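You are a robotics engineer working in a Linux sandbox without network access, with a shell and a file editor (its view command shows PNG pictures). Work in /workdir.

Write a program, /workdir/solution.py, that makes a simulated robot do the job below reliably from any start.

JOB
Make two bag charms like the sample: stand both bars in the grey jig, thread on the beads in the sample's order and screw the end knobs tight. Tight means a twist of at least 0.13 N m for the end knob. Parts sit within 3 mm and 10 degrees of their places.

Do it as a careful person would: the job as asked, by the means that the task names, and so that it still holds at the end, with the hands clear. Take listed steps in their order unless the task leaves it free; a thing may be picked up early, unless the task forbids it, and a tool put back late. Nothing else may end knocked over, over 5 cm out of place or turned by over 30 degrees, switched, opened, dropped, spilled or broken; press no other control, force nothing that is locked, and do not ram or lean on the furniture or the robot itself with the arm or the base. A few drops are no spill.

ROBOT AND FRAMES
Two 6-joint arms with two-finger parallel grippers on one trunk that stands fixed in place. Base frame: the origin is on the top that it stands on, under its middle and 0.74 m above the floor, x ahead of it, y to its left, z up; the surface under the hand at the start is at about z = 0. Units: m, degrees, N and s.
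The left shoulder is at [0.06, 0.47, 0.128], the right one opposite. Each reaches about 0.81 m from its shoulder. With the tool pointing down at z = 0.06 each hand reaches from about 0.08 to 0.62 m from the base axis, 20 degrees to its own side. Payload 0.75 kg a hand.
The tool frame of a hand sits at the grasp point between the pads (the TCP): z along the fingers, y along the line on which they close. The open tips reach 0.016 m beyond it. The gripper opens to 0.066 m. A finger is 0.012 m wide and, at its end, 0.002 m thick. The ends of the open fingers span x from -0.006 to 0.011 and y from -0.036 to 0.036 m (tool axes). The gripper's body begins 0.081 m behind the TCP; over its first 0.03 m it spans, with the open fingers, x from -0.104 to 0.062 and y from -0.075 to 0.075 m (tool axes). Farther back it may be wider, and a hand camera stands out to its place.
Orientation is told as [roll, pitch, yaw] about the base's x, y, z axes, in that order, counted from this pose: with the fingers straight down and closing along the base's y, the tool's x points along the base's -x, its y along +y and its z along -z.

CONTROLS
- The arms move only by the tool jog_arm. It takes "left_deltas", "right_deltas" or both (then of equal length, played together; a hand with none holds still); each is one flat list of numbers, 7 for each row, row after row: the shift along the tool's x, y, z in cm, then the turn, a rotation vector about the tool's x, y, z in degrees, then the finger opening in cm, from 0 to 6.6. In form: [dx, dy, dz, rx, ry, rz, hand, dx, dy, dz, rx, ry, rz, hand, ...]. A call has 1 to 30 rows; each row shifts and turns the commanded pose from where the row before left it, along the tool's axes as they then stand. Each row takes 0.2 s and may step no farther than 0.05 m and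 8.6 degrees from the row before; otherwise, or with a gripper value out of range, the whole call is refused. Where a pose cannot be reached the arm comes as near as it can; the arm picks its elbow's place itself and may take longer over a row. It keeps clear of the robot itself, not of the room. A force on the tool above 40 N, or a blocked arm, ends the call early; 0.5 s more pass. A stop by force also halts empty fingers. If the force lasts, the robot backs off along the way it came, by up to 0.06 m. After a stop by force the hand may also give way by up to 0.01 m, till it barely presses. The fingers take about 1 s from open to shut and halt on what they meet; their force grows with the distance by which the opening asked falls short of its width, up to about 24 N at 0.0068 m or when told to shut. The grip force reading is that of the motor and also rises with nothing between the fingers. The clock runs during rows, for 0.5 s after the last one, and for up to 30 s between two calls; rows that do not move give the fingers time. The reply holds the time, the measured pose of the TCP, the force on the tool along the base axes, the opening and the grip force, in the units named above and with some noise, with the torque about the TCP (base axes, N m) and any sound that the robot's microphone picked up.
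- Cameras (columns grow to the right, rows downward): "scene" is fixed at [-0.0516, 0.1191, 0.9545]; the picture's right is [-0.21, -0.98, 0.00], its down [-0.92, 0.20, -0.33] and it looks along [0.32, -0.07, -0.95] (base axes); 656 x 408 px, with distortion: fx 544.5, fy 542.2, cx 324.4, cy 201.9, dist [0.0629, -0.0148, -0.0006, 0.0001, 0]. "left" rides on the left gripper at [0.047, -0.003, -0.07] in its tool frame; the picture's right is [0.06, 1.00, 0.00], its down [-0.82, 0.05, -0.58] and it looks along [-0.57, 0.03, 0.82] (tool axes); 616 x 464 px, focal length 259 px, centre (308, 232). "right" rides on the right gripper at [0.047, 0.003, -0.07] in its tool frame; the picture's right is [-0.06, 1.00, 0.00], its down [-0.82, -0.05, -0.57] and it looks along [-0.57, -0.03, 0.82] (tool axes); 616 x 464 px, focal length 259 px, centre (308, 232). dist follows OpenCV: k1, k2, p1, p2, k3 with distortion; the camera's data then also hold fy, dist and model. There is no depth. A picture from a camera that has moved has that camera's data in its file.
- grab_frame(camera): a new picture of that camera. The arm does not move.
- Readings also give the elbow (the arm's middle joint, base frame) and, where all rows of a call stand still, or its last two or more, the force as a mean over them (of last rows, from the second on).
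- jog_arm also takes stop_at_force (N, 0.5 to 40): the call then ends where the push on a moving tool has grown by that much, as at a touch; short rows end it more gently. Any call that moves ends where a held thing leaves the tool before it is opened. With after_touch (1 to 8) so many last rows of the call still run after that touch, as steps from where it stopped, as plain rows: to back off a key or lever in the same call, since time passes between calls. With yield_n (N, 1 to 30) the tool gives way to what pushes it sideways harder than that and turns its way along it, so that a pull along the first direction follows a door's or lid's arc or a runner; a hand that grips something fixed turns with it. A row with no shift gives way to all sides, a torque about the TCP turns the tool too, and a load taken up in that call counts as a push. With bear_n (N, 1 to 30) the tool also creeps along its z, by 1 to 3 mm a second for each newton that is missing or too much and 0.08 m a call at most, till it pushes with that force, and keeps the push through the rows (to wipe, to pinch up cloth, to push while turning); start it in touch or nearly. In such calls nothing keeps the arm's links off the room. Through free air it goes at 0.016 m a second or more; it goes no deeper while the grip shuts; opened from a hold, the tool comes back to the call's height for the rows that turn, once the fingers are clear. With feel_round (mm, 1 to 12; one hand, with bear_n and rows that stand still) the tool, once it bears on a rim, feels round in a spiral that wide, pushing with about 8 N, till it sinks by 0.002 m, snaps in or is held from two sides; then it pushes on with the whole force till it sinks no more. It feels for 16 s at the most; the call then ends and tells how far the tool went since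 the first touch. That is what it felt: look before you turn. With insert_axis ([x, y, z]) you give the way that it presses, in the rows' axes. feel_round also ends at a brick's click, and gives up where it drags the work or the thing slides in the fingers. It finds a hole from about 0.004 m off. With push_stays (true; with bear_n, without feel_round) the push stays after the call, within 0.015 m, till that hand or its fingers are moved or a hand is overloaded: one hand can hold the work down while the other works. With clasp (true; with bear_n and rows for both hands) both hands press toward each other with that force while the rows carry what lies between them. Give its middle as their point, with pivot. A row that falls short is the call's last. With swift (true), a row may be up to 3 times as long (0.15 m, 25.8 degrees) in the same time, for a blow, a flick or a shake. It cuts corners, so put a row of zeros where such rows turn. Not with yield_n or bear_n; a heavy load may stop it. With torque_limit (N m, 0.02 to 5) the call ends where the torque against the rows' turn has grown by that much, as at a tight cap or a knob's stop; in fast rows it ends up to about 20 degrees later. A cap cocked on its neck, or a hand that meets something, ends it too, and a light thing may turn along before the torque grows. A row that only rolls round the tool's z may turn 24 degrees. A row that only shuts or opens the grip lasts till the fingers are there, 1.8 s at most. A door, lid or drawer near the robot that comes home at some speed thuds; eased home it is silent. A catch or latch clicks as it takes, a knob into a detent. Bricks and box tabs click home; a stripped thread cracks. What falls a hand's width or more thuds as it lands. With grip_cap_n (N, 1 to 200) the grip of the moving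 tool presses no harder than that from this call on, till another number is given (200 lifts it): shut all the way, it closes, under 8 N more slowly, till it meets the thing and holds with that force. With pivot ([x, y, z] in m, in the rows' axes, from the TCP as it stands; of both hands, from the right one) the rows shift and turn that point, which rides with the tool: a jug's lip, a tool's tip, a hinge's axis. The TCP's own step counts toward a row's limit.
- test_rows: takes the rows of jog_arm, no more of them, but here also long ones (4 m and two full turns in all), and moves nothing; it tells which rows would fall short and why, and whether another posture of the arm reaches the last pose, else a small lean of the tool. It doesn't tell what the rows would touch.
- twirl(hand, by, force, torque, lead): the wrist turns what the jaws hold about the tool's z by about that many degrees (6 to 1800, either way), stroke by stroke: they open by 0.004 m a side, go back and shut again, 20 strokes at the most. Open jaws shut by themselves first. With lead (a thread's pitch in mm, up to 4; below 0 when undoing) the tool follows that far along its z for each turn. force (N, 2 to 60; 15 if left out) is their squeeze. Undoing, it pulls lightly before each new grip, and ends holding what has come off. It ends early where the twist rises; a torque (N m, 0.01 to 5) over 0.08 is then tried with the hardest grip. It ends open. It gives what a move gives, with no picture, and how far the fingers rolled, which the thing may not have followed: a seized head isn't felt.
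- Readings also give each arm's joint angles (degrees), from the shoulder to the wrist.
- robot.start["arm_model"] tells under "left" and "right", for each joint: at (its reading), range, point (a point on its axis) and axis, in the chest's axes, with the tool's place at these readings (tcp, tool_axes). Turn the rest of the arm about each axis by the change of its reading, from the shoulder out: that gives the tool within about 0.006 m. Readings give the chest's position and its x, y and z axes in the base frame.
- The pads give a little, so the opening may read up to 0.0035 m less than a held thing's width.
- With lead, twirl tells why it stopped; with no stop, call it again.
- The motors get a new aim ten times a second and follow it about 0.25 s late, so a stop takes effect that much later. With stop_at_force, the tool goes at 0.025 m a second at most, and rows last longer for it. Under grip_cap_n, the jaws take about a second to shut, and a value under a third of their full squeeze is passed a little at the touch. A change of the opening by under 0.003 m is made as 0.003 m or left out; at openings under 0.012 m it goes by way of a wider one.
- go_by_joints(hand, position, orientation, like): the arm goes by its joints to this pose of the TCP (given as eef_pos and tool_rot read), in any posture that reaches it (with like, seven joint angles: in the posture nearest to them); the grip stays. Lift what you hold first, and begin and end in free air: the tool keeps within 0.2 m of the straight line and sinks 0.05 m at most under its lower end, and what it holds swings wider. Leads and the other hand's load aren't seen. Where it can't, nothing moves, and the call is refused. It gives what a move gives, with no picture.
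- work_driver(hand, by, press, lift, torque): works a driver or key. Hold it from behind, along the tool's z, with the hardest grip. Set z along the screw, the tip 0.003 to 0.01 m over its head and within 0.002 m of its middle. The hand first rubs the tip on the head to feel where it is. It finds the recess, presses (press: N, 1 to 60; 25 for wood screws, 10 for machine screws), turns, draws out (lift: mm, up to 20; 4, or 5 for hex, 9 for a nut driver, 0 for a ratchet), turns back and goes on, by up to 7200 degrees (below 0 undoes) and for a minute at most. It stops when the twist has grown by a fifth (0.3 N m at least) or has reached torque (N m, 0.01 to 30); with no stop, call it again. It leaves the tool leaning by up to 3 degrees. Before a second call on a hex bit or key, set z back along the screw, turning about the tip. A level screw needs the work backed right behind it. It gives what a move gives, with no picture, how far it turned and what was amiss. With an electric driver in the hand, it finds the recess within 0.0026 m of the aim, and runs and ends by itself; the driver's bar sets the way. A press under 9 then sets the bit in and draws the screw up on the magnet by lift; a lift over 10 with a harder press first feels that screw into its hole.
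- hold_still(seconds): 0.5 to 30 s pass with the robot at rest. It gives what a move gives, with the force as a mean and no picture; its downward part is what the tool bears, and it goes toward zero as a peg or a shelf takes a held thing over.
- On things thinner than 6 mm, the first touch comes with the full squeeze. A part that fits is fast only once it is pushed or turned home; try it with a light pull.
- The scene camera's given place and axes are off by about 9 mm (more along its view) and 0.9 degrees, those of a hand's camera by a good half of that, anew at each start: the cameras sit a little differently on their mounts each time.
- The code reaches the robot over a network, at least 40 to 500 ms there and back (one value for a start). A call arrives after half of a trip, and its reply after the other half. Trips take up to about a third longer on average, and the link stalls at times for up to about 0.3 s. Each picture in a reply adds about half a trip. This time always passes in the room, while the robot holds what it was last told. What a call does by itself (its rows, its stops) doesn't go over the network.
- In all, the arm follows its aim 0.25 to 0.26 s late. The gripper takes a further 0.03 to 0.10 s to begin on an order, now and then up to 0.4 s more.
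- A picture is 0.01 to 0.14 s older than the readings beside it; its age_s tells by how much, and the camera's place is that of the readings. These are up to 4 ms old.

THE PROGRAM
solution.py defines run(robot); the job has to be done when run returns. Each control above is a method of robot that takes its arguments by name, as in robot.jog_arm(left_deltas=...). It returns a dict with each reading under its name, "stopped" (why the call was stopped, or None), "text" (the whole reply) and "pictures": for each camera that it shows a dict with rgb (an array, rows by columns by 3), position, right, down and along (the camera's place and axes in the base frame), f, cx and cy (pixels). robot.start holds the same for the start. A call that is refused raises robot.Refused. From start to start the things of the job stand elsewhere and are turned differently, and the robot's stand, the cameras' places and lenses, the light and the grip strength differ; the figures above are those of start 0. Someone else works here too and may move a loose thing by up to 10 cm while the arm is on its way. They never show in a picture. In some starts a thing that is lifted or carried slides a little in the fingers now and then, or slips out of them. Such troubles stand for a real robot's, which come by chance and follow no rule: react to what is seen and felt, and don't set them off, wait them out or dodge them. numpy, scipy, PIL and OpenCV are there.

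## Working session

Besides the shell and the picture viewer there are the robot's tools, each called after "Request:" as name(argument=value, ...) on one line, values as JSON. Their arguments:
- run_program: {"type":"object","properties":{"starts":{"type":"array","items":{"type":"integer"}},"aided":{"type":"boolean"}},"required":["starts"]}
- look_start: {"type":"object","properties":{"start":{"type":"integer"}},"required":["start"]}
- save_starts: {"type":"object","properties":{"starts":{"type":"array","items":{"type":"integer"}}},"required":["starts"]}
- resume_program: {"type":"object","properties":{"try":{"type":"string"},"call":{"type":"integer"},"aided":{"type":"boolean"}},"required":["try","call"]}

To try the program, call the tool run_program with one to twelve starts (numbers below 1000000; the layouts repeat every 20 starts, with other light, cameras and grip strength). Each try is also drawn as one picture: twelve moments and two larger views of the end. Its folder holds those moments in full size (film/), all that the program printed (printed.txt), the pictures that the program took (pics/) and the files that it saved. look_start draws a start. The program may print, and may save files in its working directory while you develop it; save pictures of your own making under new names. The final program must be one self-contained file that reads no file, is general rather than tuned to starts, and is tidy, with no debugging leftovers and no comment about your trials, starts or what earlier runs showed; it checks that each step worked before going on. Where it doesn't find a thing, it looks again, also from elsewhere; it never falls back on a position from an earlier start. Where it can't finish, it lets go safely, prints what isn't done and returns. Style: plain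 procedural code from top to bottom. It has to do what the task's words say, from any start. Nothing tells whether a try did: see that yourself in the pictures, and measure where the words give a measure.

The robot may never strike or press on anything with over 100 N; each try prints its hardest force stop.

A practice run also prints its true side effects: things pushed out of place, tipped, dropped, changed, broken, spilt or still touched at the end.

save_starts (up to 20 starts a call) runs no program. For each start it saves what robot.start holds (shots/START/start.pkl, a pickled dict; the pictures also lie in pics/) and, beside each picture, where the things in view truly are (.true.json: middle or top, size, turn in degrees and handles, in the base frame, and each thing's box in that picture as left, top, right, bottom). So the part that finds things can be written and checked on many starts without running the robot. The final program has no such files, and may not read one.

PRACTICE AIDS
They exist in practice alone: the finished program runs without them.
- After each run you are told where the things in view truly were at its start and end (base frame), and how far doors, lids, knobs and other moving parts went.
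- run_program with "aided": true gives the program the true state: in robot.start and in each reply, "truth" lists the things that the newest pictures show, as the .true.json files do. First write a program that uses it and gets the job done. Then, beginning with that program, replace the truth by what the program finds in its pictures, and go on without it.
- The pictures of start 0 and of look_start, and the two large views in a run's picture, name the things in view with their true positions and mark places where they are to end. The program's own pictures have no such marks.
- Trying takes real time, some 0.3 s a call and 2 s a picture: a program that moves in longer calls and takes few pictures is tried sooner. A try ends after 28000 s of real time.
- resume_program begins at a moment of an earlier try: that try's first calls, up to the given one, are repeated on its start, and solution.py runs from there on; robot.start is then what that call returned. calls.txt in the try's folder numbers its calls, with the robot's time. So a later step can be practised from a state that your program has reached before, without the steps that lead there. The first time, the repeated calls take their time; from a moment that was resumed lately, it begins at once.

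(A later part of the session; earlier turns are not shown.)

```bash
cd /workdir && ls && wc -l src/* dev/* && cat build.sh && cat src/a_base.py src/b_motion.py
```

```text
build.sh
crop.py
dbg.py
dev
exp1.py
exp2.py
exp3.py
exp4.py
exp5.py
exp6.py
lib0.py
lib1.py
mk.py
mont.py
off.py
pics
plot.py
pnp0.py
runs
shots
solution.py
solution_015.py
src
src_bak1
start0
sub.py
t1.py
t2.py
t20.py
t21.py
t22.py
t23.py
t24.py
t25.py
t26.py
t27.py
t28.py
t29.py
t3.py
t30.py
t31.py
t32.py
t4.py
t5.py
t6.py
t7.py
t8.py
t9.py
v
vis0.py
  223 src/a_base.py
   84 src/b_motion.py
  111 src/b_motion2.py
  190 src/c_vision.py
  221 src/d_things.py
  115 src/e_calib.py
  526 src/g_job.py
   12 dev/e1.py
   47 dev/e2.py
   24 dev/e3.py
   21 dev/e4.py
   33 dev/e5.py
   62 dev/hooks.py
 1669 total
#!/bin/bash
# build.sh final | build.sh [dev files...]
if [ "$1" = final ]; then cat src/[a-y]_*.py | grep -v '# dev$' > solution.py
else cat src/[a-y]_*.py dev/hooks.py "$@" > solution.py; fi
python -c "import ast;ast.parse(open('solution.py').read())"
"""Make two bag charms like the sample.

The right hand stands the bars in the jig and screws on the knobs; the left hand threads the beads.
Both arms are first calibrated by looking at the jig, and every thing is measured with the hand's
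own camera just before it is taken or put in place. Poses are 4 x 4 matrices, in metres and radians.
"""
from types import SimpleNamespace

import cv2
import numpy as np
from scipy.optimize import least_squares
from scipy.spatial.transform import Rotation

MM = 0.001
DEG = np.pi / 180
UP = np.array([0.0, 0.0, 1.0])
TOOL_DOWN = np.diag([-1.0, 1.0, -1.0])
JOINTS = [0, 1, 3, 4, 5, 6]
OPEN = 66 * MM
FINGERTIP = 16 * MM
WRIST = 200 * MM
ROW_LIMITS = np.array([49 * MM, 8.4 * DEG])
FRICTION_BAND = np.radians([0.15, 0.75, 0.35, 0.15, 0.25, 0.2])

BEADS_ON_A_BAR = 5
SKY = 0.185
WORK_MIDDLE = np.array([0.25, -0.04, 0.0])

JIG_SIZE = np.array([140, 60, 24]) * MM
SLOT_SIZE = np.array([14.9, 4.8]) * MM
SLOT_PLACES = (-35 * MM, 35 * MM)
HOLDER_SIZE = np.array([100, 45, 22]) * MM
HOLDER_PLACES = (-25 * MM, 25 * MM)
SAMPLE_SIZE = np.array([60, 90, 26]) * MM
PLATE_SIZE = np.array([6, 70, 150]) * MM
PLATE_PLACE = 24 * MM
SAMPLE_STACK = np.array([-6, 0, 24]) * MM
TRAY_FLOOR = 4 * MM

# A bar's frame lies in the middle of its collar's underside, with x along the tab's width.
TAB_SIZE = np.array([14, 4, 16]) * MM
COLLAR_RADIUS, COLLAR_HEIGHT = 7 * MM, 8 * MM
SHAFT_RADIUS, BAR_HEIGHT = 2 * MM, 82 * MM
BAR_GRIP = 41 * MM

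# Each kind of round thing: its radius, its height, the radius of its flat ends and its hue.
KINDS = {
    "teal": (7.3 * MM, 14 * MM, 5.6 * MM, 175),
    "white": (8.05 * MM, 10 * MM, 6.5 * MM, None),
    "pink": (9.7 * MM, 16 * MM, 5.7 * MM, 338),
    "yellow": (8.05 * MM, 10 * MM, 6.5 * MM, 50),
    "blue": (8.35 * MM, 13 * MM, 5.3 * MM, 228),
    "red": (9.7 * MM, 16 * MM, 5.7 * MM, 1),
    "purple": (7.3 * MM, 14 * MM, 5.6 * MM, 272),
    "knob": (7.55 * MM, 16 * MM, 7.55 * MM, 37),
}
BEADS = [kind for kind in KINDS if kind != "knob"]
BORE_RADIUS, COUNTERSINK = 2.5 * MM, 1.3 * MM
THREAD_START = 5.7 * MM


class Unfinished(Exception):
    """A step that cannot be done."""


# ---------------------------------------------------------------- geometry

def pose(position=(0, 0, 0), axes=None):
    result = np.eye(4)
    result[:3, 3] = position
    if axes is not None:
        result[:3, :3] = axes
    return result


def rotation(vector):
    return cv2.Rodrigues(np.asarray(vector, float))[0]


def rotation_vector(axes):
    return Rotation.from_matrix(axes).as_rotvec()


def nudge(six):
    """The pose of a small shift (first three numbers) and turn (last three)."""
    return pose(six[:3], rotation(six[3:]))


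def difference(start, end):
    """The shift and turn that lead from one pose to another, in the axes of the first."""
    step = inverse(start) @ end
    return np.r_[step[:3, 3], rotation_vector(step[:3, :3])]


def inverse(frame):
    return pose(-frame[:3, :3].T @ frame[:3, 3], frame[:3, :3].T)


def apply(frame, points):
    return np.asarray(points) @ frame[:3, :3].T + frame[:3, 3]


def shifted(frame, shift):
    return pose(frame[:3, 3] + shift, frame[:3, :3])


def unit(vectors):
    return vectors / np.maximum(np.linalg.norm(vectors, axis=-1, keepdims=True), 1e-12)


def flat_pose(x, y, yaw, z=0.0):
    return pose([x, y, z], rotation(UP * yaw))


def level(frame, height):
    return flat_pose(frame[0, 3], frame[1, 3], heading(frame[:3, 0]), height)


def heading(vector):
    return np.arctan2(vector[1], vector[0])


def wrap(angle):
    return (angle + np.pi) % (2 * np.pi) - np.pi


def tool_axes(yaw, lean=0.0):
    """Tool axes with the camera looking towards yaw and the fingers leaning that way by lean."""
    return rotation(UP * yaw) @ rotation([0, -lean, 0]) @ TOOL_DOWN


def true_axes(columns):
    u, _, v = np.linalg.svd(np.array(columns, float).T)
    return u @ v


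# ---------------------------------------------------------------- arm model

def read_pose(reply, name):
    turn = Rotation.from_euler("xyz", reply[name + "_tool_rot"], degrees=True)
    return pose(reply[name + "_eef_pos"], turn.as_matrix() @ TOOL_DOWN)


def told_camera(picture):
    return pose(picture["position"], true_axes([picture[key] for key in ("right", "down", "along")]))


def make_arm(robot, name, room):
    start = robot.start
    model = start["arm_model"][name]
    chest = np.array(start["chest position"])
    arm = SimpleNamespace(robot=robot, name=name, side=1 if name == "left" else -1, whites=[])
    arm.room, arm.room_floor = room, SKY - 0.02
    arm.zero = np.radians(model["at"])[JOINTS]
    arm.limits = np.radians(model["range"])[JOINTS]
    arm.points = np.array(model["point"])[JOINTS] + chest
    arm.axes = unit(np.array(model["axis"])[JOINTS])
    arm.home = pose(model["tcp"] + chest, true_axes(model["tool_axes"]))
    arm.told_mount = inverse(read_pose(start, name)) @ told_camera(start["pictures"][name])
    arm.mount = arm.told_mount
    arm.offsets = np.zeros(6)
    arm.base = np.eye(4)
    arm.lead = np.zeros(6)
    arm.grip = OPEN
    take_readings(arm, start)
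    return arm


def forward(arm, joints):
    """The tool's pose and its Jacobian at these joint angles, by the robot's own model."""
    frame = np.eye(4)
    axes, points = [], []
    for axis, point, angle in zip(arm.axes, arm.points, joints - arm.zero):
        axes.append(frame[:3, :3] @ axis)
        points.append(apply(frame, point))
        turn = rotation(axis * angle)
        frame = frame @ pose(point - turn @ point, turn)
    tool = frame @ arm.home
    return tool, np.vstack([np.cross(axes, tool[:3, 3] - np.array(points)).T, np.transpose(axes)])


def solve_joints(arm, goal, joints):
    """Joint angles near the given ones at which the robot's own model reaches the goal, or None."""
    for _ in range(30):
        tool, jacobian = forward(arm, joints)
        miss = np.r_[goal[:3, 3] - tool[:3, 3], rotation_vector(goal[:3, :3] @ tool[:3, :3].T)]
        if np.abs(miss).max() < 1e-5:
            return joints
        step = np.linalg.solve(jacobian.T @ jacobian + 1e-6 * np.eye(6), jacobian.T @ miss)
        joints = joints + step * min(1.0, 0.4 / np.abs(step).max())
    return None


def take_readings(arm, reply):
    coarse = np.radians(reply[arm.name + "_joint angles"])[JOINTS]
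    fine = solve_joints(arm, read_pose(reply, arm.name), coarse)
    arm.joints = coarse if fine is None else fine
    arm.width = reply[arm.name + "_grip_width"]
    arm.force = np.array(reply.get(arm.name + "_mean force", reply[arm.name + "_force"]))


def tool_pose(arm, joints=None):
    """Where the tool truly is, by the calibration."""
    return arm.base @ forward(arm, (arm.joints if joints is None else joints) + arm.offsets)[0]


def solve_true(arm, goal, joints):
    found = solve_joints(arm, inverse(arm.base) @ goal, joints + arm.offsets)
    return None if found is None else found - arm.offsets


def joints_for(arm, goal):
    """The joint readings at which the tool truly has this pose, or None if it is out of easy reach."""
    wrist = apply(inverse(arm.base) @ goal, [0, 0, -WRIST]) - arm.points[1]
    if not 0.14 < np.linalg.norm(wrist) < 0.598:
        return None
    roll = arm.side * wrap(heading(goal[:3, 1]) - np.pi / 2 - heading(wrist))
    joints = solve_true(arm, goal, np.array([-arm.side * heading(wrist), 15 * DEG, 80 * DEG, 0, 75 * DEG, roll]))
    if joints is None:
        return None
    joints[5] = wrap(joints[5])
    inside = np.all(joints > arm.limits[:, 0] + 4 * DEG) and np.all(joints < arm.limits[:, 1] - 4 * DEG)
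    return joints if inside and joints[4] > 15 * DEG and abs(joints[3]) < 75 * DEG else None


# ---------------------------------------------------------------- moving

def control(arm, name, **arguments):
    reply = getattr(arm.robot, name)(**arguments)
    take_readings(arm, reply)
    return reply


def send_rows(arm, steps, **options):
    rows = [np.r_[step[:3] * 100, step[3:] / DEG, arm.grip * 100] for step in steps]
    return control(arm, "jog_arm", **{arm.name + "_deltas": np.ravel(rows).tolist()}, **options)


def send_aims(arm, aims, last_lead, **options):
    """Take the commanded pose through these joint angles, and keep track of how far it leads the arm."""
    before, steps = arm.joints, []
    for start, end in zip([arm.joints + arm.lead] + aims, aims):
        for count in range(1, 100):
            frames = [forward(arm, joints)[0] for joints in np.linspace(start, end, count + 1)]
            parts = np.array([difference(*pair) for pair in zip(frames, frames[1:])])
            if np.all(np.linalg.norm(parts.reshape(-1, 2, 3), axis=2) < ROW_LIMITS):
                break
        steps.extend(parts)
    for first in range(0, len(steps), 30):
        if send_rows(arm, steps[first:first + 30], **options)["stopped"]:
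            arm.lead = np.zeros(6)
            return False
    dragged = (arm.joints - before) * np.sign(last_lead) > 0.3 * DEG
    left_over = np.clip(aims[-1] - arm.joints, -1.2 * FRICTION_BAND, 1.2 * FRICTION_BAND)
    arm.lead = np.where(dragged & (np.abs(last_lead) > 0.9 * FRICTION_BAND), last_lead, left_over)
    return True


def line_path(arm, start, goal, step):
    """Joint angles that carry the tool along a straight line, while it turns as the joints allow."""
    ends = [tool_pose(arm, start), tool_pose(arm, goal)]
    turning = [tool_pose(arm, start + (goal - start) * share) for share in np.linspace(0, 1, 5)]
    turn = max(np.linalg.norm(difference(*pair)[3:]) for pair in zip(turning, turning[1:])) * 4
    count = int(1.3 * max(np.linalg.norm(ends[1][:3, 3] - ends[0][:3, 3]) / step, turn / (7 * DEG))) + 1
    path = []
    for share in np.arange(1, count + 1) / count:
        share -= 0.3 * np.sin(2 * np.pi * share) / (2 * np.pi)
        joints = start + (goal - start) * share
        frame = pose(ends[0][:3, 3] * (1 - share) + ends[1][:3, 3] * share, tool_pose(arm, joints)[:3, :3])
        straight = solve_true(arm, frame, joints)
        path.append(joints if straight is None else straight)
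    return path


def move(arm, *goals, step=42 * MM, **options):
    """Move the tool through these poses. The command leads each joint by its friction band."""
    joints, lead, aims = arm.joints, arm.lead, []
    for goal in goals:
        target = joints_for(arm, goal)
        if target is None:
            raise Unfinished(f"the {arm.name} hand cannot reach {np.round(goal[:3, 3], 3)}")
        for point in line_path(arm, joints, target, step):
            change = point - joints
            lead = lead + (np.sign(change) * FRICTION_BAND - lead) * np.minimum(np.abs(change) / (0.1 * DEG), 1)
            joints = point
            aims.append(joints + lead)
    return send_aims(arm, aims, lead, **options)


def miss_of(arm, goal):
    return tool_pose(arm)[:3, 3] - goal[:3, 3]


def settle(arm, goal, tolerance, tries=4):
    for _ in range(tries):
        if np.linalg.norm(miss_of(arm, goal) * [1, 1, 0.5]) < tolerance or not move(arm, goal):
            break


def relax(arm):
    """Take the strain off the joints, so that the arm does not creep."""
    send_aims(arm, [arm.joints], np.zeros(6))


def set_grip(arm, opening, **options):
    arm.grip = opening
    return send_rows(arm, [np.zeros(6)], **options)
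```

```bash
cd /workdir && cat src/b_motion2.py src/c_vision.py
```

```text
# ---------------------------------------------------------------- keeping clear

def hand_boxes(opening, overhang=0.0):
    """Boxes in the tool's frame that hold the fingers, a thing that juts out of them, the body and the camera."""
    depths = np.array([0, 10, 22, 36, 52, 72, 97]) * MM
    boxes = []
    for near, far in zip(depths, depths[1:]):
        side = min(opening / 2 + 2 * MM + 0.48 * far, 75 * MM)
        boxes.append([[-6 * MM - 0.38 * far, -side, FINGERTIP - far], [9 * MM + 0.15 * far, side, FINGERTIP - near]])
    boxes.append([[-8 * MM, -8 * MM, 0], [8 * MM, 8 * MM, FINGERTIP + overhang]])
    boxes.append([[-0.104, -0.075, -0.2], [0.062, 0.075, -0.081]])
    boxes.append([[0.045, -0.023, -0.09], [0.066, 0.023, -0.058]])
    boxes.append([[0.03, -0.023, -0.102], [0.078, 0.023, -0.07]])
    return np.array(boxes)


def lowest_point(frame, boxes):
    return frame[2, 3] + np.minimum(boxes[:, 0] * frame[2, :3], boxes[:, 1] * frame[2, :3]).sum(axis=1).min()


def clearance(frame, boxes, points):
    """How far the hand is from the nearest of these points; below zero, how deep it is in them."""
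    near = points[np.linalg.norm(points - frame[:3, 3], axis=1) < 0.22]
    local = apply(inverse(frame), near)[:, None]
    outside = np.maximum(boxes[:, 0] - local, local - boxes[:, 1])
    gaps = np.linalg.norm(np.maximum(outside, 0), axis=2) + np.minimum(outside.max(axis=2), 0)
    return gaps.min(initial=0.1)


def obstacles(room, *left_out):
    return np.vstack([np.zeros((0, 3))] + [points for name, points in room.items() if name not in left_out])


def block_points(frame, size, middle=(0, 0)):
    """Points all over a block that stands on the table."""
    spans = [np.linspace(-side / 2, side / 2, int(side / 0.012) + 2) for side in size]
    points = np.stack(np.meshgrid(*spans), axis=-1).reshape(-1, 3) + [*middle, size[2] / 2 - frame[2, 3]]
    return apply(frame, points)


def post_points(place, radius, top):
    heights = np.arange(top, 0, -0.01)
    ring = radius * np.array([[np.cos(angle), np.sin(angle)] for angle in np.arange(6) * np.pi / 3])
    return np.array([[*(place[:2] + offset), height] for offset in ring for height in heights])


def raised(arm, frame, height):
    """The pose at this height over the given one, or nearer to the shoulder where that is out of reach."""
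    inward = unit((arm.points[1] - frame[:3, 3]) * [1, 1, 0])
    for pull in np.arange(0, 0.2, 0.015):
        higher = shifted(frame, UP * max(height - frame[2, 3], 0) + inward * pull)
        if joints_for(arm, higher) is not None:
            return higher
    return None


def travel(arm, goal, overhang=0.0):
    """Go up, across and down to the goal, as low as the things on the way allow."""
    boxes = hand_boxes(max(arm.grip, arm.width), overhang)
    points = obstacles(arm.room)
    start = tool_pose(arm)
    best = None
    for height in [max(start[2, 3], goal[2, 3]), 0.1, 0.135, 0.17, 0.205, 0.24, 0.28]:
        if height < max(start[2, 3], goal[2, 3]):
            continue
        stops = [raised(arm, start, height), raised(arm, goal, height)]
        if any(stop is None for stop in stops):
            continue
        way = [tool_pose(arm, joints) for joints in line_path(arm, *(joints_for(arm, stop) for stop in stops), 0.02)]
        room = min(min(clearance(frame, boxes, points), lowest_point(frame, boxes) - arm.room_floor) for frame in way)
        if best is None or room > best[0]:
            best = room, stops
        if room > 15 * MM:
            break
    stops = [] if best is None else [stop for stop, end in zip(best[1], (start, goal))
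                                     if np.linalg.norm(stop[:3, 3] - end[:3, 3]) > 5 * MM]
    if not move(arm, *stops, goal):
        raise Unfinished(f"the {arm.name} hand was stopped on its way")


def park(arm):
    travel(arm, pose([0.32, arm.side * 0.4, 0.29], tool_axes(0)))


def choose(arm, options, opening, *left_out):
    """The option whose poses are all in reach and that costs least, counting tight places and a stretched arm."""
    boxes, points = hand_boxes(opening), obstacles(arm.room, *left_out)
    best, least = None, np.inf
    for option in sorted(options, key=lambda option: option.cost):
        if option.cost > least:
            break
        room = min(min(clearance(frame, boxes, points), lowest_point(frame, boxes[-3:]) - 8 * MM)
                   for frame in option.poses)
        cost = option.cost + (max(0.0, 14 * MM - room) / (6 * MM)) ** 2
        if room > 0 and cost < least:
            joints = [joints_for(arm, frame) for frame in option.poses]
            if all(angles is not None for angles in joints):
                cost += max(0.0, 32 * DEG - min(angles[2] for angles in joints)) / (15 * DEG)
                if cost < least:
                    best, least = option, cost
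                    best.room = room  # dev
    if best is not None: say('  chose cost %.2f room %.0f' % (least, best.room / MM), {k: round(v / DEG) for k, v in vars(best).items() if k in ('yaw', 'lean')})  # dev
    return best


def yaws_from(arm, place, step=15 * DEG):
    """All headings for the hand over this place, each with its turn away from straight outward."""
    outward = heading(place - arm.points[1])
    return [(outward + turn, abs(turn)) for turn in np.arange(-165 * DEG, 166 * DEG, step)]


# ---------------------------------------------------------------- measuring in pictures

def look(arm):
    return make_view(arm, arm.robot.grab_frame(camera=arm.name)["pictures"][arm.name])


def table_colour(rgb):
    colours = rgb[::4, ::4].reshape(-1, 3)
    grey = colours.mean(axis=1)
    bright = (grey > np.percentile(grey, 60)) & (colours.max(axis=1) <= max(250, np.percentile(colours, 70)))
    return np.median(colours[bright] / grey[bright, None], axis=0) * np.median(grey[bright])


def make_view(arm, picture):
    """A picture with its camera. Colours are scaled so that the table is white, with the value 1."""
    view = SimpleNamespace(arm=arm, focal=picture["f"], grip=arm.width)
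    view.centre = np.array([picture["cx"], picture["cy"]]) - 0.5
    rgb = np.asarray(picture["rgb"], np.float32)
    if len(arm.whites) < 12:
        arm.whites.append(table_colour(rgb))
    view.rgb = cv2.GaussianBlur(rgb / np.median(arm.whites, axis=0), (0, 0), 0.7)
    view.grey = view.rgb.mean(axis=2)
    view.warmth = view.rgb[..., 0] - view.rgb[..., 2]
    joints = solve_joints(arm, told_camera(picture) @ inverse(arm.told_mount), arm.joints)
    view.joints = arm.joints if joints is None else joints
    place_view(view)
    view.free = beside_fingers(view)
    return view


def beside_fingers(view):
    """A mask of the pixels that the fingers do not hide."""
    corners = np.array([[7.5, 0, 16], [7.5, 3, 16], [-6, 0, 16], [-6, 3, 16], [13, 3, -34], [15, 50, -34],
                        [-30, 5, -52], [0, 8, -75], [20, 60, -70]]) * MM + [0, view.grip / 2, 0]
    mask = np.ones(view.grey.shape, np.float32)
    for side in (-1, 1):
        pixels = project(view, apply(view.tool, corners * [1, side, 1]))
        cv2.fillConvexPoly(mask, cv2.convexHull(np.round(pixels).astype(np.int32)), 0)
    return cv2.erode(mask, np.ones((7, 7), np.uint8))


def place_view(view):
    view.tool = tool_pose(view.arm, view.joints)
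    view.camera = view.tool @ view.arm.mount


def project(view, points):
    seen = apply(inverse(view.camera), points)
    return seen[..., :2] / np.maximum(seen[..., 2:], 1e-3) * view.focal + view.centre


def sight_lines(view, pixels):
    flat = (np.asarray(pixels, float) - view.centre) / view.focal
    return unit(np.concatenate([flat, np.ones(flat.shape[:-1] + (1,))], -1)) @ view.camera[:3, :3].T


def on_level(view, pixels, height):
    """The points at this height that the pixels show."""
    lines = sight_lines(view, pixels)
    return view.camera[:3, 3] + lines * (height - view.camera[2, 3]) / np.minimum(lines[..., 2:], -1e-3)


def sample(image, pixels):
    pixels = np.asarray(pixels, np.float32)
    rows = pixels.reshape(-1, pixels.shape[-2], 2)
    values = cv2.remap(image, rows, None, cv2.INTER_LINEAR, borderMode=cv2.BORDER_REPLICATE)
    return values.reshape(pixels.shape[:-1] + image.shape[2:])


def in_picture(view, pixels, margin=0):
    size = np.array(view.rgb.shape[1::-1]) - 1
    return np.all((pixels >= margin) & (pixels <= size - margin), axis=-1)


def find_edges(image, pixels, normals, reach, least, share):
    """Going along each normal, the offset of the first edge with at least this share of the strongest."""
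    steps = np.arange(-reach - 1, reach + 1.1, 0.5)
    lines = pixels[:, None] + normals[:, None] * steps[:, None]
    along = normals[:, None, ::-1] * [-1, 1]
    profile = np.mean([sample(image, lines + along * k) for k in (-1, 0, 1)], axis=0)
    change = profile[:, 2:] - profile[:, :-2]
    slope = np.linalg.norm(change, axis=2) if image.ndim == 3 else -change
    inner = slope[:, 1:-1]
    peak = (inner >= slope[:, :-2]) & (inner > slope[:, 2:])
    peak &= inner > np.maximum(share * inner.max(axis=1, keepdims=True), least)
    rows, at = np.arange(len(pixels)), peak.argmax(axis=1) + 1
    before, top, after = slope[rows, at - 1], slope[rows, at], slope[rows, at + 1]
    fraction = (before - after) / np.minimum(before - 2 * top + after, -1e-6)
    return steps[at + 1] + 0.25 * np.clip(fraction, -1, 1), peak.any(axis=1)


def fit_outline(view, image, outline, guess, spread, reaches, least, share, in_hand=False):
    """Move a thing from its guessed pose until its outline lies on the edges in the image.

    outline(eye) gives points of the outline and directions that lead out of it, both in the thing's
    own frame, for an eye at that place. spread tells how far the guess may be off, along and about
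    the thing's own axes.
    """
    frame = guess
    prior = np.diag(1 / np.square(spread))
    for reach in reaches:
        points, outward = outline(apply(inverse(frame), view.camera[:3, 3]))
        pixels = project(view, apply(frame, points))
        normals = edge_normals(view, frame, points, outward)
        shown = in_picture(view, pixels, reach + 2)
        if not in_hand:
            shown &= sample(view.free, pixels) > 0.99
        offsets, found = find_edges(image, pixels, normals, reach, least, share)
        found &= shown
        edges = pixels + normals * offsets[:, None]
        for _ in range(4):
            misses = np.sum((edges - project(view, apply(frame, points))) * normals, axis=1)
            weights = found / (1 + np.square(misses / max(0.4, reach / 5))) ** 2 / max(0.5, reach / 3) ** 2
            slopes = outline_slopes(view, frame, points, normals)
            knowledge = slopes.T @ (slopes * weights[:, None])
            pull = slopes.T @ (weights * misses) + prior @ difference(frame, guess)
            frame = frame @ nudge(np.linalg.solve(knowledge + prior, pull))
    good = found & (np.abs(misses) < 0.7)
    return SimpleNamespace(pose=frame, knowledge=knowledge, good=good, shown=shown,
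                           score=good.sum() / max(shown.sum(), 1), pixels=pixels, edges=edges)


def best_shift(view, outline, frame, shifts):
    """The frame moved by the shift that lays most of the outline on edges, and how well it does so."""
    points, outward = outline(apply(inverse(frame), view.camera[:3, 3]))
    normals = 1.2 * edge_normals(view, frame, points, outward)
    pixels = project(view, apply(frame, points) + shifts[:, None])
    change = np.linalg.norm(sample(view.rgb, pixels + normals) - sample(view.rgb, pixels - normals), axis=2)
    scores = np.mean(change / (change + 0.06), axis=1)
    return shifted(frame, shifts[scores.argmax()]), scores.max()


def edge_normals(view, frame, points, outward):
    """The picture's normals to an outline whose outward directions stand square to the sight lines."""
    seen = inverse(view.camera) @ frame
    return unit((outward @ seen[:3, :3].T)[:, :2])


def outline_slopes(view, frame, points, normals):
    """How far each point moves along its normal in the picture when the thing is nudged."""
    seen = inverse(view.camera) @ frame
    at = apply(seen, points)
    gradient = np.c_[normals, -np.sum(normals * at[:, :2], axis=1) / at[:, 2]] * view.focal / at[:, 2:]
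    gradient = gradient @ seen[:3, :3]
    return np.c_[gradient, np.cross(points, gradient)]


def straight_edge(eye, start, end, inside, step):
    """Outline points along a straight edge of a face; inside is any point of that face."""
    start, end = np.asarray(start, float), np.asarray(end, float)
    count = max(2, int(np.linalg.norm(end - start) / step))
    points = start + np.outer((np.arange(count) + 1) / (count + 1), end - start)
    outward = unit(np.cross(end - start, start - eye))
    outward *= np.sign(outward @ (start - inside))
    return points, np.tile(outward, (count, 1))


def rectangle(eye, middle, size, step, hole=False):
    corners = [middle + np.array([x * size[0], y * size[1], 0]) / 2
               for x, y in ((1, 1), (-1, 1), (-1, -1), (1, -1))]
    points, outward = joined(straight_edge(eye, corners[k - 1], corners[k], middle, step) for k in range(4))
    return points, -outward if hole else outward


def round_outline(eye, profile, count=40):
    """The outline of a turned body about the z axis; its profile lists radii and heights."""
    across = unit(np.cross(eye, [0, 1e-3, 1]))
    angles = (np.arange(count) + 0.5) * 2 * np.pi / count
    outward = np.outer(np.cos(angles), across) + np.outer(np.sin(angles), unit(np.cross(eye, across)))
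    for _ in range(3):
        sideways = np.linalg.norm(outward[:, :2], axis=1, keepdims=True)
        radius, height = profile[np.argmax(np.c_[sideways, outward[:, 2]] @ profile.T, axis=1)].T
        points = np.c_[unit(outward[:, :2]) * radius[:, None], height]
        lines = unit(points - eye)
        outward = unit(outward - lines * np.sum(outward * lines, axis=1, keepdims=True))
    return points, outward


def circle(eye, radius, height, count=16):
    angles = np.arange(count) * 2 * np.pi / count
    spokes = np.c_[np.cos(angles), np.sin(angles), np.zeros(count)]
    points = spokes * radius + UP * height
    outward = unit(np.cross(np.cross(UP, spokes), points - eye))
    return points, outward * np.sign(np.sum(outward * spokes, axis=1, keepdims=True))


def joined(outlines):
    return tuple(np.vstack(part) for part in zip(*outlines))
```

```bash
cd /workdir && cat src/d_things.py src/e_calib.py
```

```text
# ---------------------------------------------------------------- the jig, the holder and the sample

def warm_mask(view):
    return view.warmth > 0.2 * (view.rgb[..., 0] + view.rgb[..., 2]) + 0.03


def block_guesses(view, mask, size):
    """A pose for each patch of the mask that is about as large as a block of this size.

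    A block's frame lies in the middle of its top.
    """
    mask = cv2.morphologyEx(mask.astype(np.uint8), cv2.MORPH_OPEN, np.ones((5, 5), np.uint8))
    guesses = []
    for contour in cv2.findContours(mask, cv2.RETR_EXTERNAL, cv2.CHAIN_APPROX_NONE)[0]:
        points = on_level(view, contour[:, 0], 0.7 * size[2])[:, :2]
        middle, sides, angle = cv2.minAreaRect((points / MM).astype(np.float32))
        short, long = np.sort(sides) * MM / np.sort(size[:2])
        near = np.linalg.norm(np.array(middle) * MM - view.camera[:2, 3]) < 0.45
        if near and 0.6 < short < 2 and 0.7 < long < 1.6:
            guesses += [flat_pose(*np.array(middle) * MM, (angle + turn) * DEG, size[2]) for turn in (0, 90)]
    return guesses


def fit_jig(view, guess, spread, reaches, slots=SLOT_PLACES):
    def outline(eye):
        holes = [rectangle(eye, np.array([x, 0, 0]), SLOT_SIZE, 2.4 * MM, hole=True) for x in slots]
        return joined([rectangle(eye, np.zeros(3), JIG_SIZE, 3.5 * MM)] + holes)
    return fit_outline(view, np.dstack([view.warmth, 0.2 * view.grey]), outline, guess, spread, reaches, 0.008, 0.5)


def find_jig(view, spread, slots=SLOT_PLACES):
    """Find the jig anywhere in the picture by its bluish tint."""
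    tint = cv2.GaussianBlur(view.warmth / (view.grey + 0.05), (0, 0), 1.5)
    fits = [fit_jig(view, guess @ nudge([0, 0, 0, roll * spread[3], 0, 0]), spread, (14, 8, 5, 3, 2, 2), slots)
            for limit in (-0.035, -0.06)
            for guess in block_guesses(view, (tint < limit) & (view.grey > 0.25), JIG_SIZE)
            for roll in (0, -1.5, 1.5)]
    best = max(fits, key=lambda fit: fit.good.sum(), default=None)
    return best if best is not None and best.score > 0.7 and best.good.mean() > 0.55 else None


def fit_block(view, size, guess, spread, reaches):
    def outline(eye):
        return rectangle(eye, np.zeros(3), size, 3 * MM)
    return fit_outline(view, view.warmth, outline, guess, spread, reaches, 0.02, 0.5)


def wooden_blocks(view, size):
    """Fits of a block of this size to each patch of wood in the picture, the best first."""
    spread = np.array([10 * MM, 10 * MM, 1.5 * MM, 0.5 * DEG, 0.5 * DEG, 20 * DEG])
    fits = [fit_block(view, size, guess, spread, (12, 8, 5, 3, 2))
            for guess in block_guesses(view, warm_mask(view), size)]
    return sorted((fit for fit in fits if fit.shown.mean() > 0.85), key=lambda fit: -fit.score)


def find_holder(view):
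    fits = wooden_blocks(view, HOLDER_SIZE)
    return level(fits[0].pose, HOLDER_SIZE[2]) if fits and fits[0].score > 0.72 else None


def find_sample(view):
    """The frame of the sample's foot, with x towards its dark back plate."""
    for fit in wooden_blocks(view, SAMPLE_SIZE):
        for turn in (0, np.pi):
            frame = level(fit.pose, SAMPLE_SIZE[2]) @ flat_pose(0, 0, turn)
            face = [[PLATE_PLACE, y * MM, z * MM] for y in (-28, -20, 20, 28) for z in range(15, 110, 10)]
            pixels = project(view, apply(frame, face))
            dark = (sample(view.grey, pixels) < 0.55) & (np.abs(sample(view.warmth, pixels)) < 0.08)
            if fit.score > 0.5 and dark.mean() > 0.8:
                return frame
    return None


# ---------------------------------------------------------------- bars

def bar_shows(view, slot, lowest):
    """Whether the picture shows a bar upright in this slot, from this height up."""
    heights = np.linspace(lowest, BAR_HEIGHT - 3 * MM, 12)
    side = unit(np.cross(slot[:3, 3] - view.camera[:3, 3], UP))
    pixels = project(view, apply(slot, np.outer(heights, UP))[:, None] + np.outer(np.arange(-2, 3) * 0.7 * MM, side))
    golden = looks_like(sample(view.rgb, pixels), "knob", 25).any(axis=1)
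    return golden.mean() > 0.6


def held_bar_outline(eye):
    """What the camera sees of a bar in the fingers: its tab's near end, its collar's near side and its tip."""
    near = np.sign(eye[0]) * TAB_SIZE[0] / 2
    corners = np.array([[near, side * TAB_SIZE[1] / 2, z] for side, z in
                        ((-1, -2 * MM), (-1, -TAB_SIZE[2]), (1, -TAB_SIZE[2]), (1, -2 * MM))])
    tab = [straight_edge(eye, *ends, corners.mean(axis=0), size)
           for ends, size in zip(zip(corners, corners[1:]), (2.5 * MM, 0.6 * MM, 2.5 * MM))]
    points, outward = circle(eye, COLLAR_RADIUS, 0.0, 36)
    front = (points[:, 0] / near > 0.4) & (np.abs(points[:, 1]) > 2.5 * MM)
    tip = [[SHAFT_RADIUS, BAR_HEIGHT - 12 * MM], [SHAFT_RADIUS, BAR_HEIGHT - 1 * MM], [1.2 * MM, BAR_HEIGHT]]
    top, top_outward = round_outline(eye, np.array(tip), 24)
    upper = top[:, 2] > BAR_HEIGHT - 2 * MM
    return joined(tab + [(points[front], outward[front]), (top[upper], top_outward[upper])])


# ---------------------------------------------------------------- beads and knobs

def hue_of(colours):
    red, green, blue = np.moveaxis(colours, -1, 0)
    return np.degrees(np.arctan2(np.sqrt(3) * (green - blue), 2 * red - green - blue))


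def coloured(colours):
    return np.ptp(colours, axis=-1) > 0.25 * colours.max(axis=-1) + 0.04


def looks_like(colours, kind, tolerance=14):
    if kind == "white":
        return ~coloured(colours)
    return coloured(colours) & (np.abs(wrap((hue_of(colours) - KINDS[kind][3]) * DEG)) < tolerance * DEG)


def kind_of(colour):
    """The kind of coloured thing whose hue is nearest to that of this colour."""
    return min((kind for kind in KINDS if kind != "white"),
               key=lambda kind: abs(wrap((hue_of(colour) - KINDS[kind][3]) * DEG)))


def read_stack(view, foot, count):
    """The kinds of so many beads that lie on one another from this point up, and how sure the least sure is."""
    found, sure = [], 1.0
    for _ in range(count):
        shares = {kind: side_share(view, foot, kind) for kind in BEADS}
        found.append(max(shares, key=shares.get))
        sure = min(sure, shares[found[-1]])
        foot = foot + UP * KINDS[found[-1]][1]
    return found, min(sure, 2 * side_share(view, foot + UP * 2 * MM, "knob"))


def side_share(view, foot, kind):
    """How much of the near side of a thing that stands on this point has the colour of its kind."""
    radius, height = KINDS[kind][:2]
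    facing = unit((view.camera[:3, 3] - foot) * [1, 1, 0])
    points = [foot + rotation(UP * turn) @ facing * 0.95 * radius + UP * rise * height
              for turn in np.radians([-40, -20, 0, 20, 40]) for rise in (0.45, 0.6, 0.75)]
    colours = sample(view.rgb, project(view, points))
    return np.mean(looks_like(colours, kind) & (colours.mean(axis=1) > (0.45 if kind == "white" else 0)))


def round_patches(view, mask):
    """The roundish patches of a mask that are about as large as a bead or a knob."""
    found = []
    for contour in cv2.findContours(mask.astype(np.uint8), cv2.RETR_EXTERNAL, cv2.CHAIN_APPROX_NONE)[0]:
        hull = cv2.convexHull(contour)
        moments = cv2.moments(hull)
        if moments["m00"] < 25 or cv2.contourArea(contour) < 0.6 * moments["m00"]:
            continue
        pixel = np.array([moments["m10"], moments["m01"]]) / moments["m00"]
        distance = np.linalg.norm(on_level(view, pixel, 10 * MM) - view.camera[:3, 3])
        radii = np.linalg.norm(sight_lines(view, hull[:, 0]) - sight_lines(view, pixel), axis=1) * distance
        whole = np.all(in_picture(view, hull[:, 0], 1)) and sample(view.free, hull[:, 0]).min() > 0
        if whole and distance < 0.5 and 5.5 * MM < radii.max() < 13.5 * MM and radii.min() > 0.45 * radii.max():
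            inside = np.argwhere(cv2.fillConvexPoly(np.zeros(mask.shape, np.uint8), hull, 1))
            around = sample(view.rgb, pixel + (hull[:, 0] - pixel) * 1.6)
            found.append(SimpleNamespace(pixel=pixel, colours=view.rgb[inside[:, 0], inside[:, 1]],
                                         around=np.median(around, axis=0)))
    return found


def things_in(view):
    """The beads and knobs that the picture shows, each with its kind and its pose."""
    ground = cv2.resize(cv2.medianBlur(np.uint8(np.clip(view.grey[::4, ::4], 0, 1) * 255), 25), view.grey.shape[::-1])
    bright = (view.grey > ground / 255 * 1.6) & (view.grey > 0.45)
    found = []
    for patch in round_patches(view, coloured(view.rgb) | bright):
        tinted = patch.colours[coloured(patch.colours)]
        kind = kind_of(np.median(tinted, axis=0)) if len(tinted) > 0.2 * len(patch.colours) else "white"
        on_tray = patch.around.mean() < 0.58
        if not coloured(patch.around) and (on_tray or kind != "white"):
            floor = TRAY_FLOOR if on_tray and kind != "knob" else 0.0
            found.append(SimpleNamespace(kind=kind, pose=pose(on_level(view, patch.pixel, floor + KINDS[kind][1] / 2))))
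    return found


def profile_of(kind):
    """Radii and heights along the side of a round thing, whose frame lies in its middle."""
    radius, height, end, _ = KINDS[kind]
    if kind == "knob":
        angles = np.linspace(0, np.pi / 2, 9)
        return np.vstack([[end, -height / 2], np.c_[radius * np.cos(angles), height / 2 + 7 * MM * (np.sin(angles) - 1)]])
    if height < 1.3 * radius:
        rounding = radius - end
        return np.array([[end, -height / 2], [radius, rounding - height / 2],
                         [radius, height / 2 - rounding], [end, height / 2]])
    shares = np.linspace(-1, 1, 15)
    return np.c_[np.sqrt(radius ** 2 - (radius ** 2 - end ** 2) * shares ** 2), shares * height / 2]


def outline_of(kind, bore=True):
    profile = profile_of(kind)

    def outline(eye):
        parts = [round_outline(eye, profile)]
        if bore and kind != "knob" and abs(unit(eye)[2]) > 0.55:
            parts.append(circle(eye, BORE_RADIUS, np.sign(eye[2]) * (profile[-1, 1] - COUNTERSINK)))
        return joined(parts)
    return outline


def fit_round(view, kind, guess, shifts, spread, bore=True):
    """Fit a bead or a knob, starting from the best of these shifts; colour tells how much of it has its colour."""
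    outline = outline_of(kind, bore)
    start, strength = best_shift(view, outline, guess, shifts)
    fit = fit_outline(view, view.rgb, outline, start, spread, (2.5, 2, 1.5), 0.012, 0.6, in_hand=True)
    middle = project(view, fit.pose[:3, 3])
    inner = middle + (fit.pixels[:40] - middle) * np.array([0.55, 0.8])[:, None, None]
    fit.colour = looks_like(sample(view.rgb, inner), kind).mean()
    fit.strength = strength
    return fit


def grid(first, first_reach, second, second_reach, step=0.6 * MM):
    """Shifts along two directions."""
    return np.array([first * a + second * b for a in np.arange(-first_reach, first_reach + step / 2, step)
                     for b in np.arange(-second_reach, second_reach + step / 2, step)])


# ---------------------------------------------------------------- looking around

def camera_on(arm, point, axes, distance, sight=(-0.25, 0, 0.97)):
    """The tool's pose from which its camera sees the point well clear of the fingers."""
    return pose(point - axes @ (unit(np.array(sight)) * distance + arm.mount[:3, 3]), axes)


def look_from_above(arm, place):
    """A picture of this place on the table, taken from above everything that stands on it."""
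    point = np.array([place[0], place[1], 0.0])
    outward = heading(point - arm.points[1])
    for lean in np.arange(-10, 50, 5) * DEG:
        for distance in np.arange(0.26, 0.45, 0.02):
            goal = camera_on(arm, point, tool_axes(outward, lean), distance)
            if lowest_point(goal, hand_boxes(OPEN)) > SKY:
                break
        if joints_for(arm, goal) is not None:
            travel(arm, goal)
            break
    return look(arm)


def search(arm, finder, near, what):
    """Look at the places round the given one, the nearest first, until the finder finds its thing."""
    places = [np.array([x, y]) for x in (0.12, 0.26, 0.4) for y in arm.side * np.array([-0.05, 0.1, 0.26])]
    for place in [near[:2]] + sorted(places, key=lambda place: np.linalg.norm(place - near[:2])):
        found = finder(look_from_above(arm, place))
        if found is not None:
            return found
    raise Unfinished(f"{what} is not to be seen")


# ---------------------------------------------------------------- calibrating an arm

def calibration_poses(arm, jig, count, generator):
    """Poses that show the jig and differ as much as they can."""
    outward = heading(jig[:3, 3] - arm.points[1])
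    poses, angles = [], []
    while len(poses) < 60:
        tilt = rotation(UP * outward) @ (generator.uniform([-22, -40, 0], [22, 25, 0]) * DEG)
        axes = rotation(tilt) @ tool_axes(outward + generator.uniform(-100, 100) * DEG)
        sight = [generator.uniform(-0.3, -0.1), generator.uniform(-0.3, 0.3), 1]
        goal = camera_on(arm, jig[:3, 3], axes, generator.uniform(0.2, 0.36), sight)
        steep = (axes @ unit(np.array(sight)))[2] < -np.cos(42 * DEG)
        if steep and goal[0, 3] > 0.13 and lowest_point(goal, hand_boxes(OPEN)) > SKY:
            joints = joints_for(arm, goal)
            if joints is not None and joints[2] > 25 * DEG:
                poses.append(goal)
                angles.append(joints * [2, 2, 1.5, 1.5, 1.5, 0.6])
    angles = np.array(angles)
    chosen = [int(np.argmax(angles[:, 5]))]
    while len(chosen) < count:
        chosen.append(int(np.linalg.norm(angles[:, None] - angles[chosen], axis=2).min(axis=1).argmax()))
    chosen.sort(key=lambda k: angles[k, 5])
    return [poses[k] for k in chosen]


def sighting(view, fit):
    """What one picture tells: where the jig lies before the camera, and how much each number weighs."""
    doubt = np.linalg.inv(fit.knowledge + np.eye(6)) + np.diag(np.square([0.25 * MM] * 3 + [0.1 * DEG] * 3))
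    return SimpleNamespace(view=view, seen=inverse(view.camera) @ fit.pose,
                           weights=np.linalg.cholesky(np.linalg.inv(doubt)).T)


def sighting_miss(arm, item, jig):
    found = tool_pose(arm, item.view.joints) @ arm.mount @ item.seen
    return item.weights @ difference(found, jig if found[:3, 0] @ jig[:3, 0] > 0 else jig @ flat_pose(0, 0, np.pi))


def fit_arm(arm, sightings, jig, jig_doubt):
    """Find the errors of the joints, the camera's mount and the arm's foot that explain all sightings."""
    spread = np.r_[np.radians([3, 1, 1, 5, 2, 2]), [5 * MM] * 3, [0.6 * DEG] * 3, [5 * MM] * 3, [0.4 * DEG] * 3,
                   jig_doubt, jig_doubt, 8 * jig_doubt]

    def adopt(numbers):
        errors = numbers * spread
        arm.offsets, arm.mount, arm.base = errors[:6], arm.told_mount @ nudge(errors[6:12]), nudge(errors[12:18])
        return jig @ flat_pose(*errors[18:])

    def misses(numbers):
        moved = adopt(numbers)
        each = [sighting_miss(arm, item, moved) for item in sightings]
        return np.concatenate([miss / (1 + miss @ miss / 25) ** 0.3 for miss in each] + [numbers])

    jig = adopt(least_squares(misses, np.zeros(21), method="lm").x)
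    for item in sightings:
        place_view(item.view)
    return jig


def calibrate(arm, jig=None):
    """Learn where the hand and its camera truly are by looking at the jig from many sides."""
    rough = np.array([0.03, 0.03, 0.02, 4 * DEG, 4 * DEG, 0.1])
    close = np.array([2 * MM] * 3 + [0.7 * DEG] * 3)
    generator = np.random.default_rng(0)
    for attempt in range(3):
        seen = search(arm, lambda view: find_jig(view, rough), WORK_MIDDLE if jig is None else jig[:3, 3], "the jig")
        seen = level(seen.pose, JIG_SIZE[2])
        known = jig is not None and np.linalg.norm(seen[:3, 3] - jig[:3, 3]) < 0.06 and attempt == 0
        views = []
        for goal in calibration_poses(arm, seen, 10, generator):
            travel(arm, goal)
            views.append(look(arm))
        fits = [(view, find_jig(view, rough)) for view in views]
        sightings = [sighting(view, fit) for view, fit in fits if fit is not None]
        if len(sightings) < 6:
            continue
        found = fit_arm(arm, sightings, jig if known else seen, 0.3 * MM if known else 50 * MM)
        fits = [(view, fit_jig(view, found, close, (3, 2, 2))) for view in views]
        sightings = [sighting(view, fit) for view, fit in fits if fit.score > 0.7]
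        if len(sightings) >= 8:
            return fit_arm(arm, sightings, found, 0.3 * MM if known else 50 * MM), views
    raise Unfinished(f"the {arm.name} arm cannot be calibrated")
```

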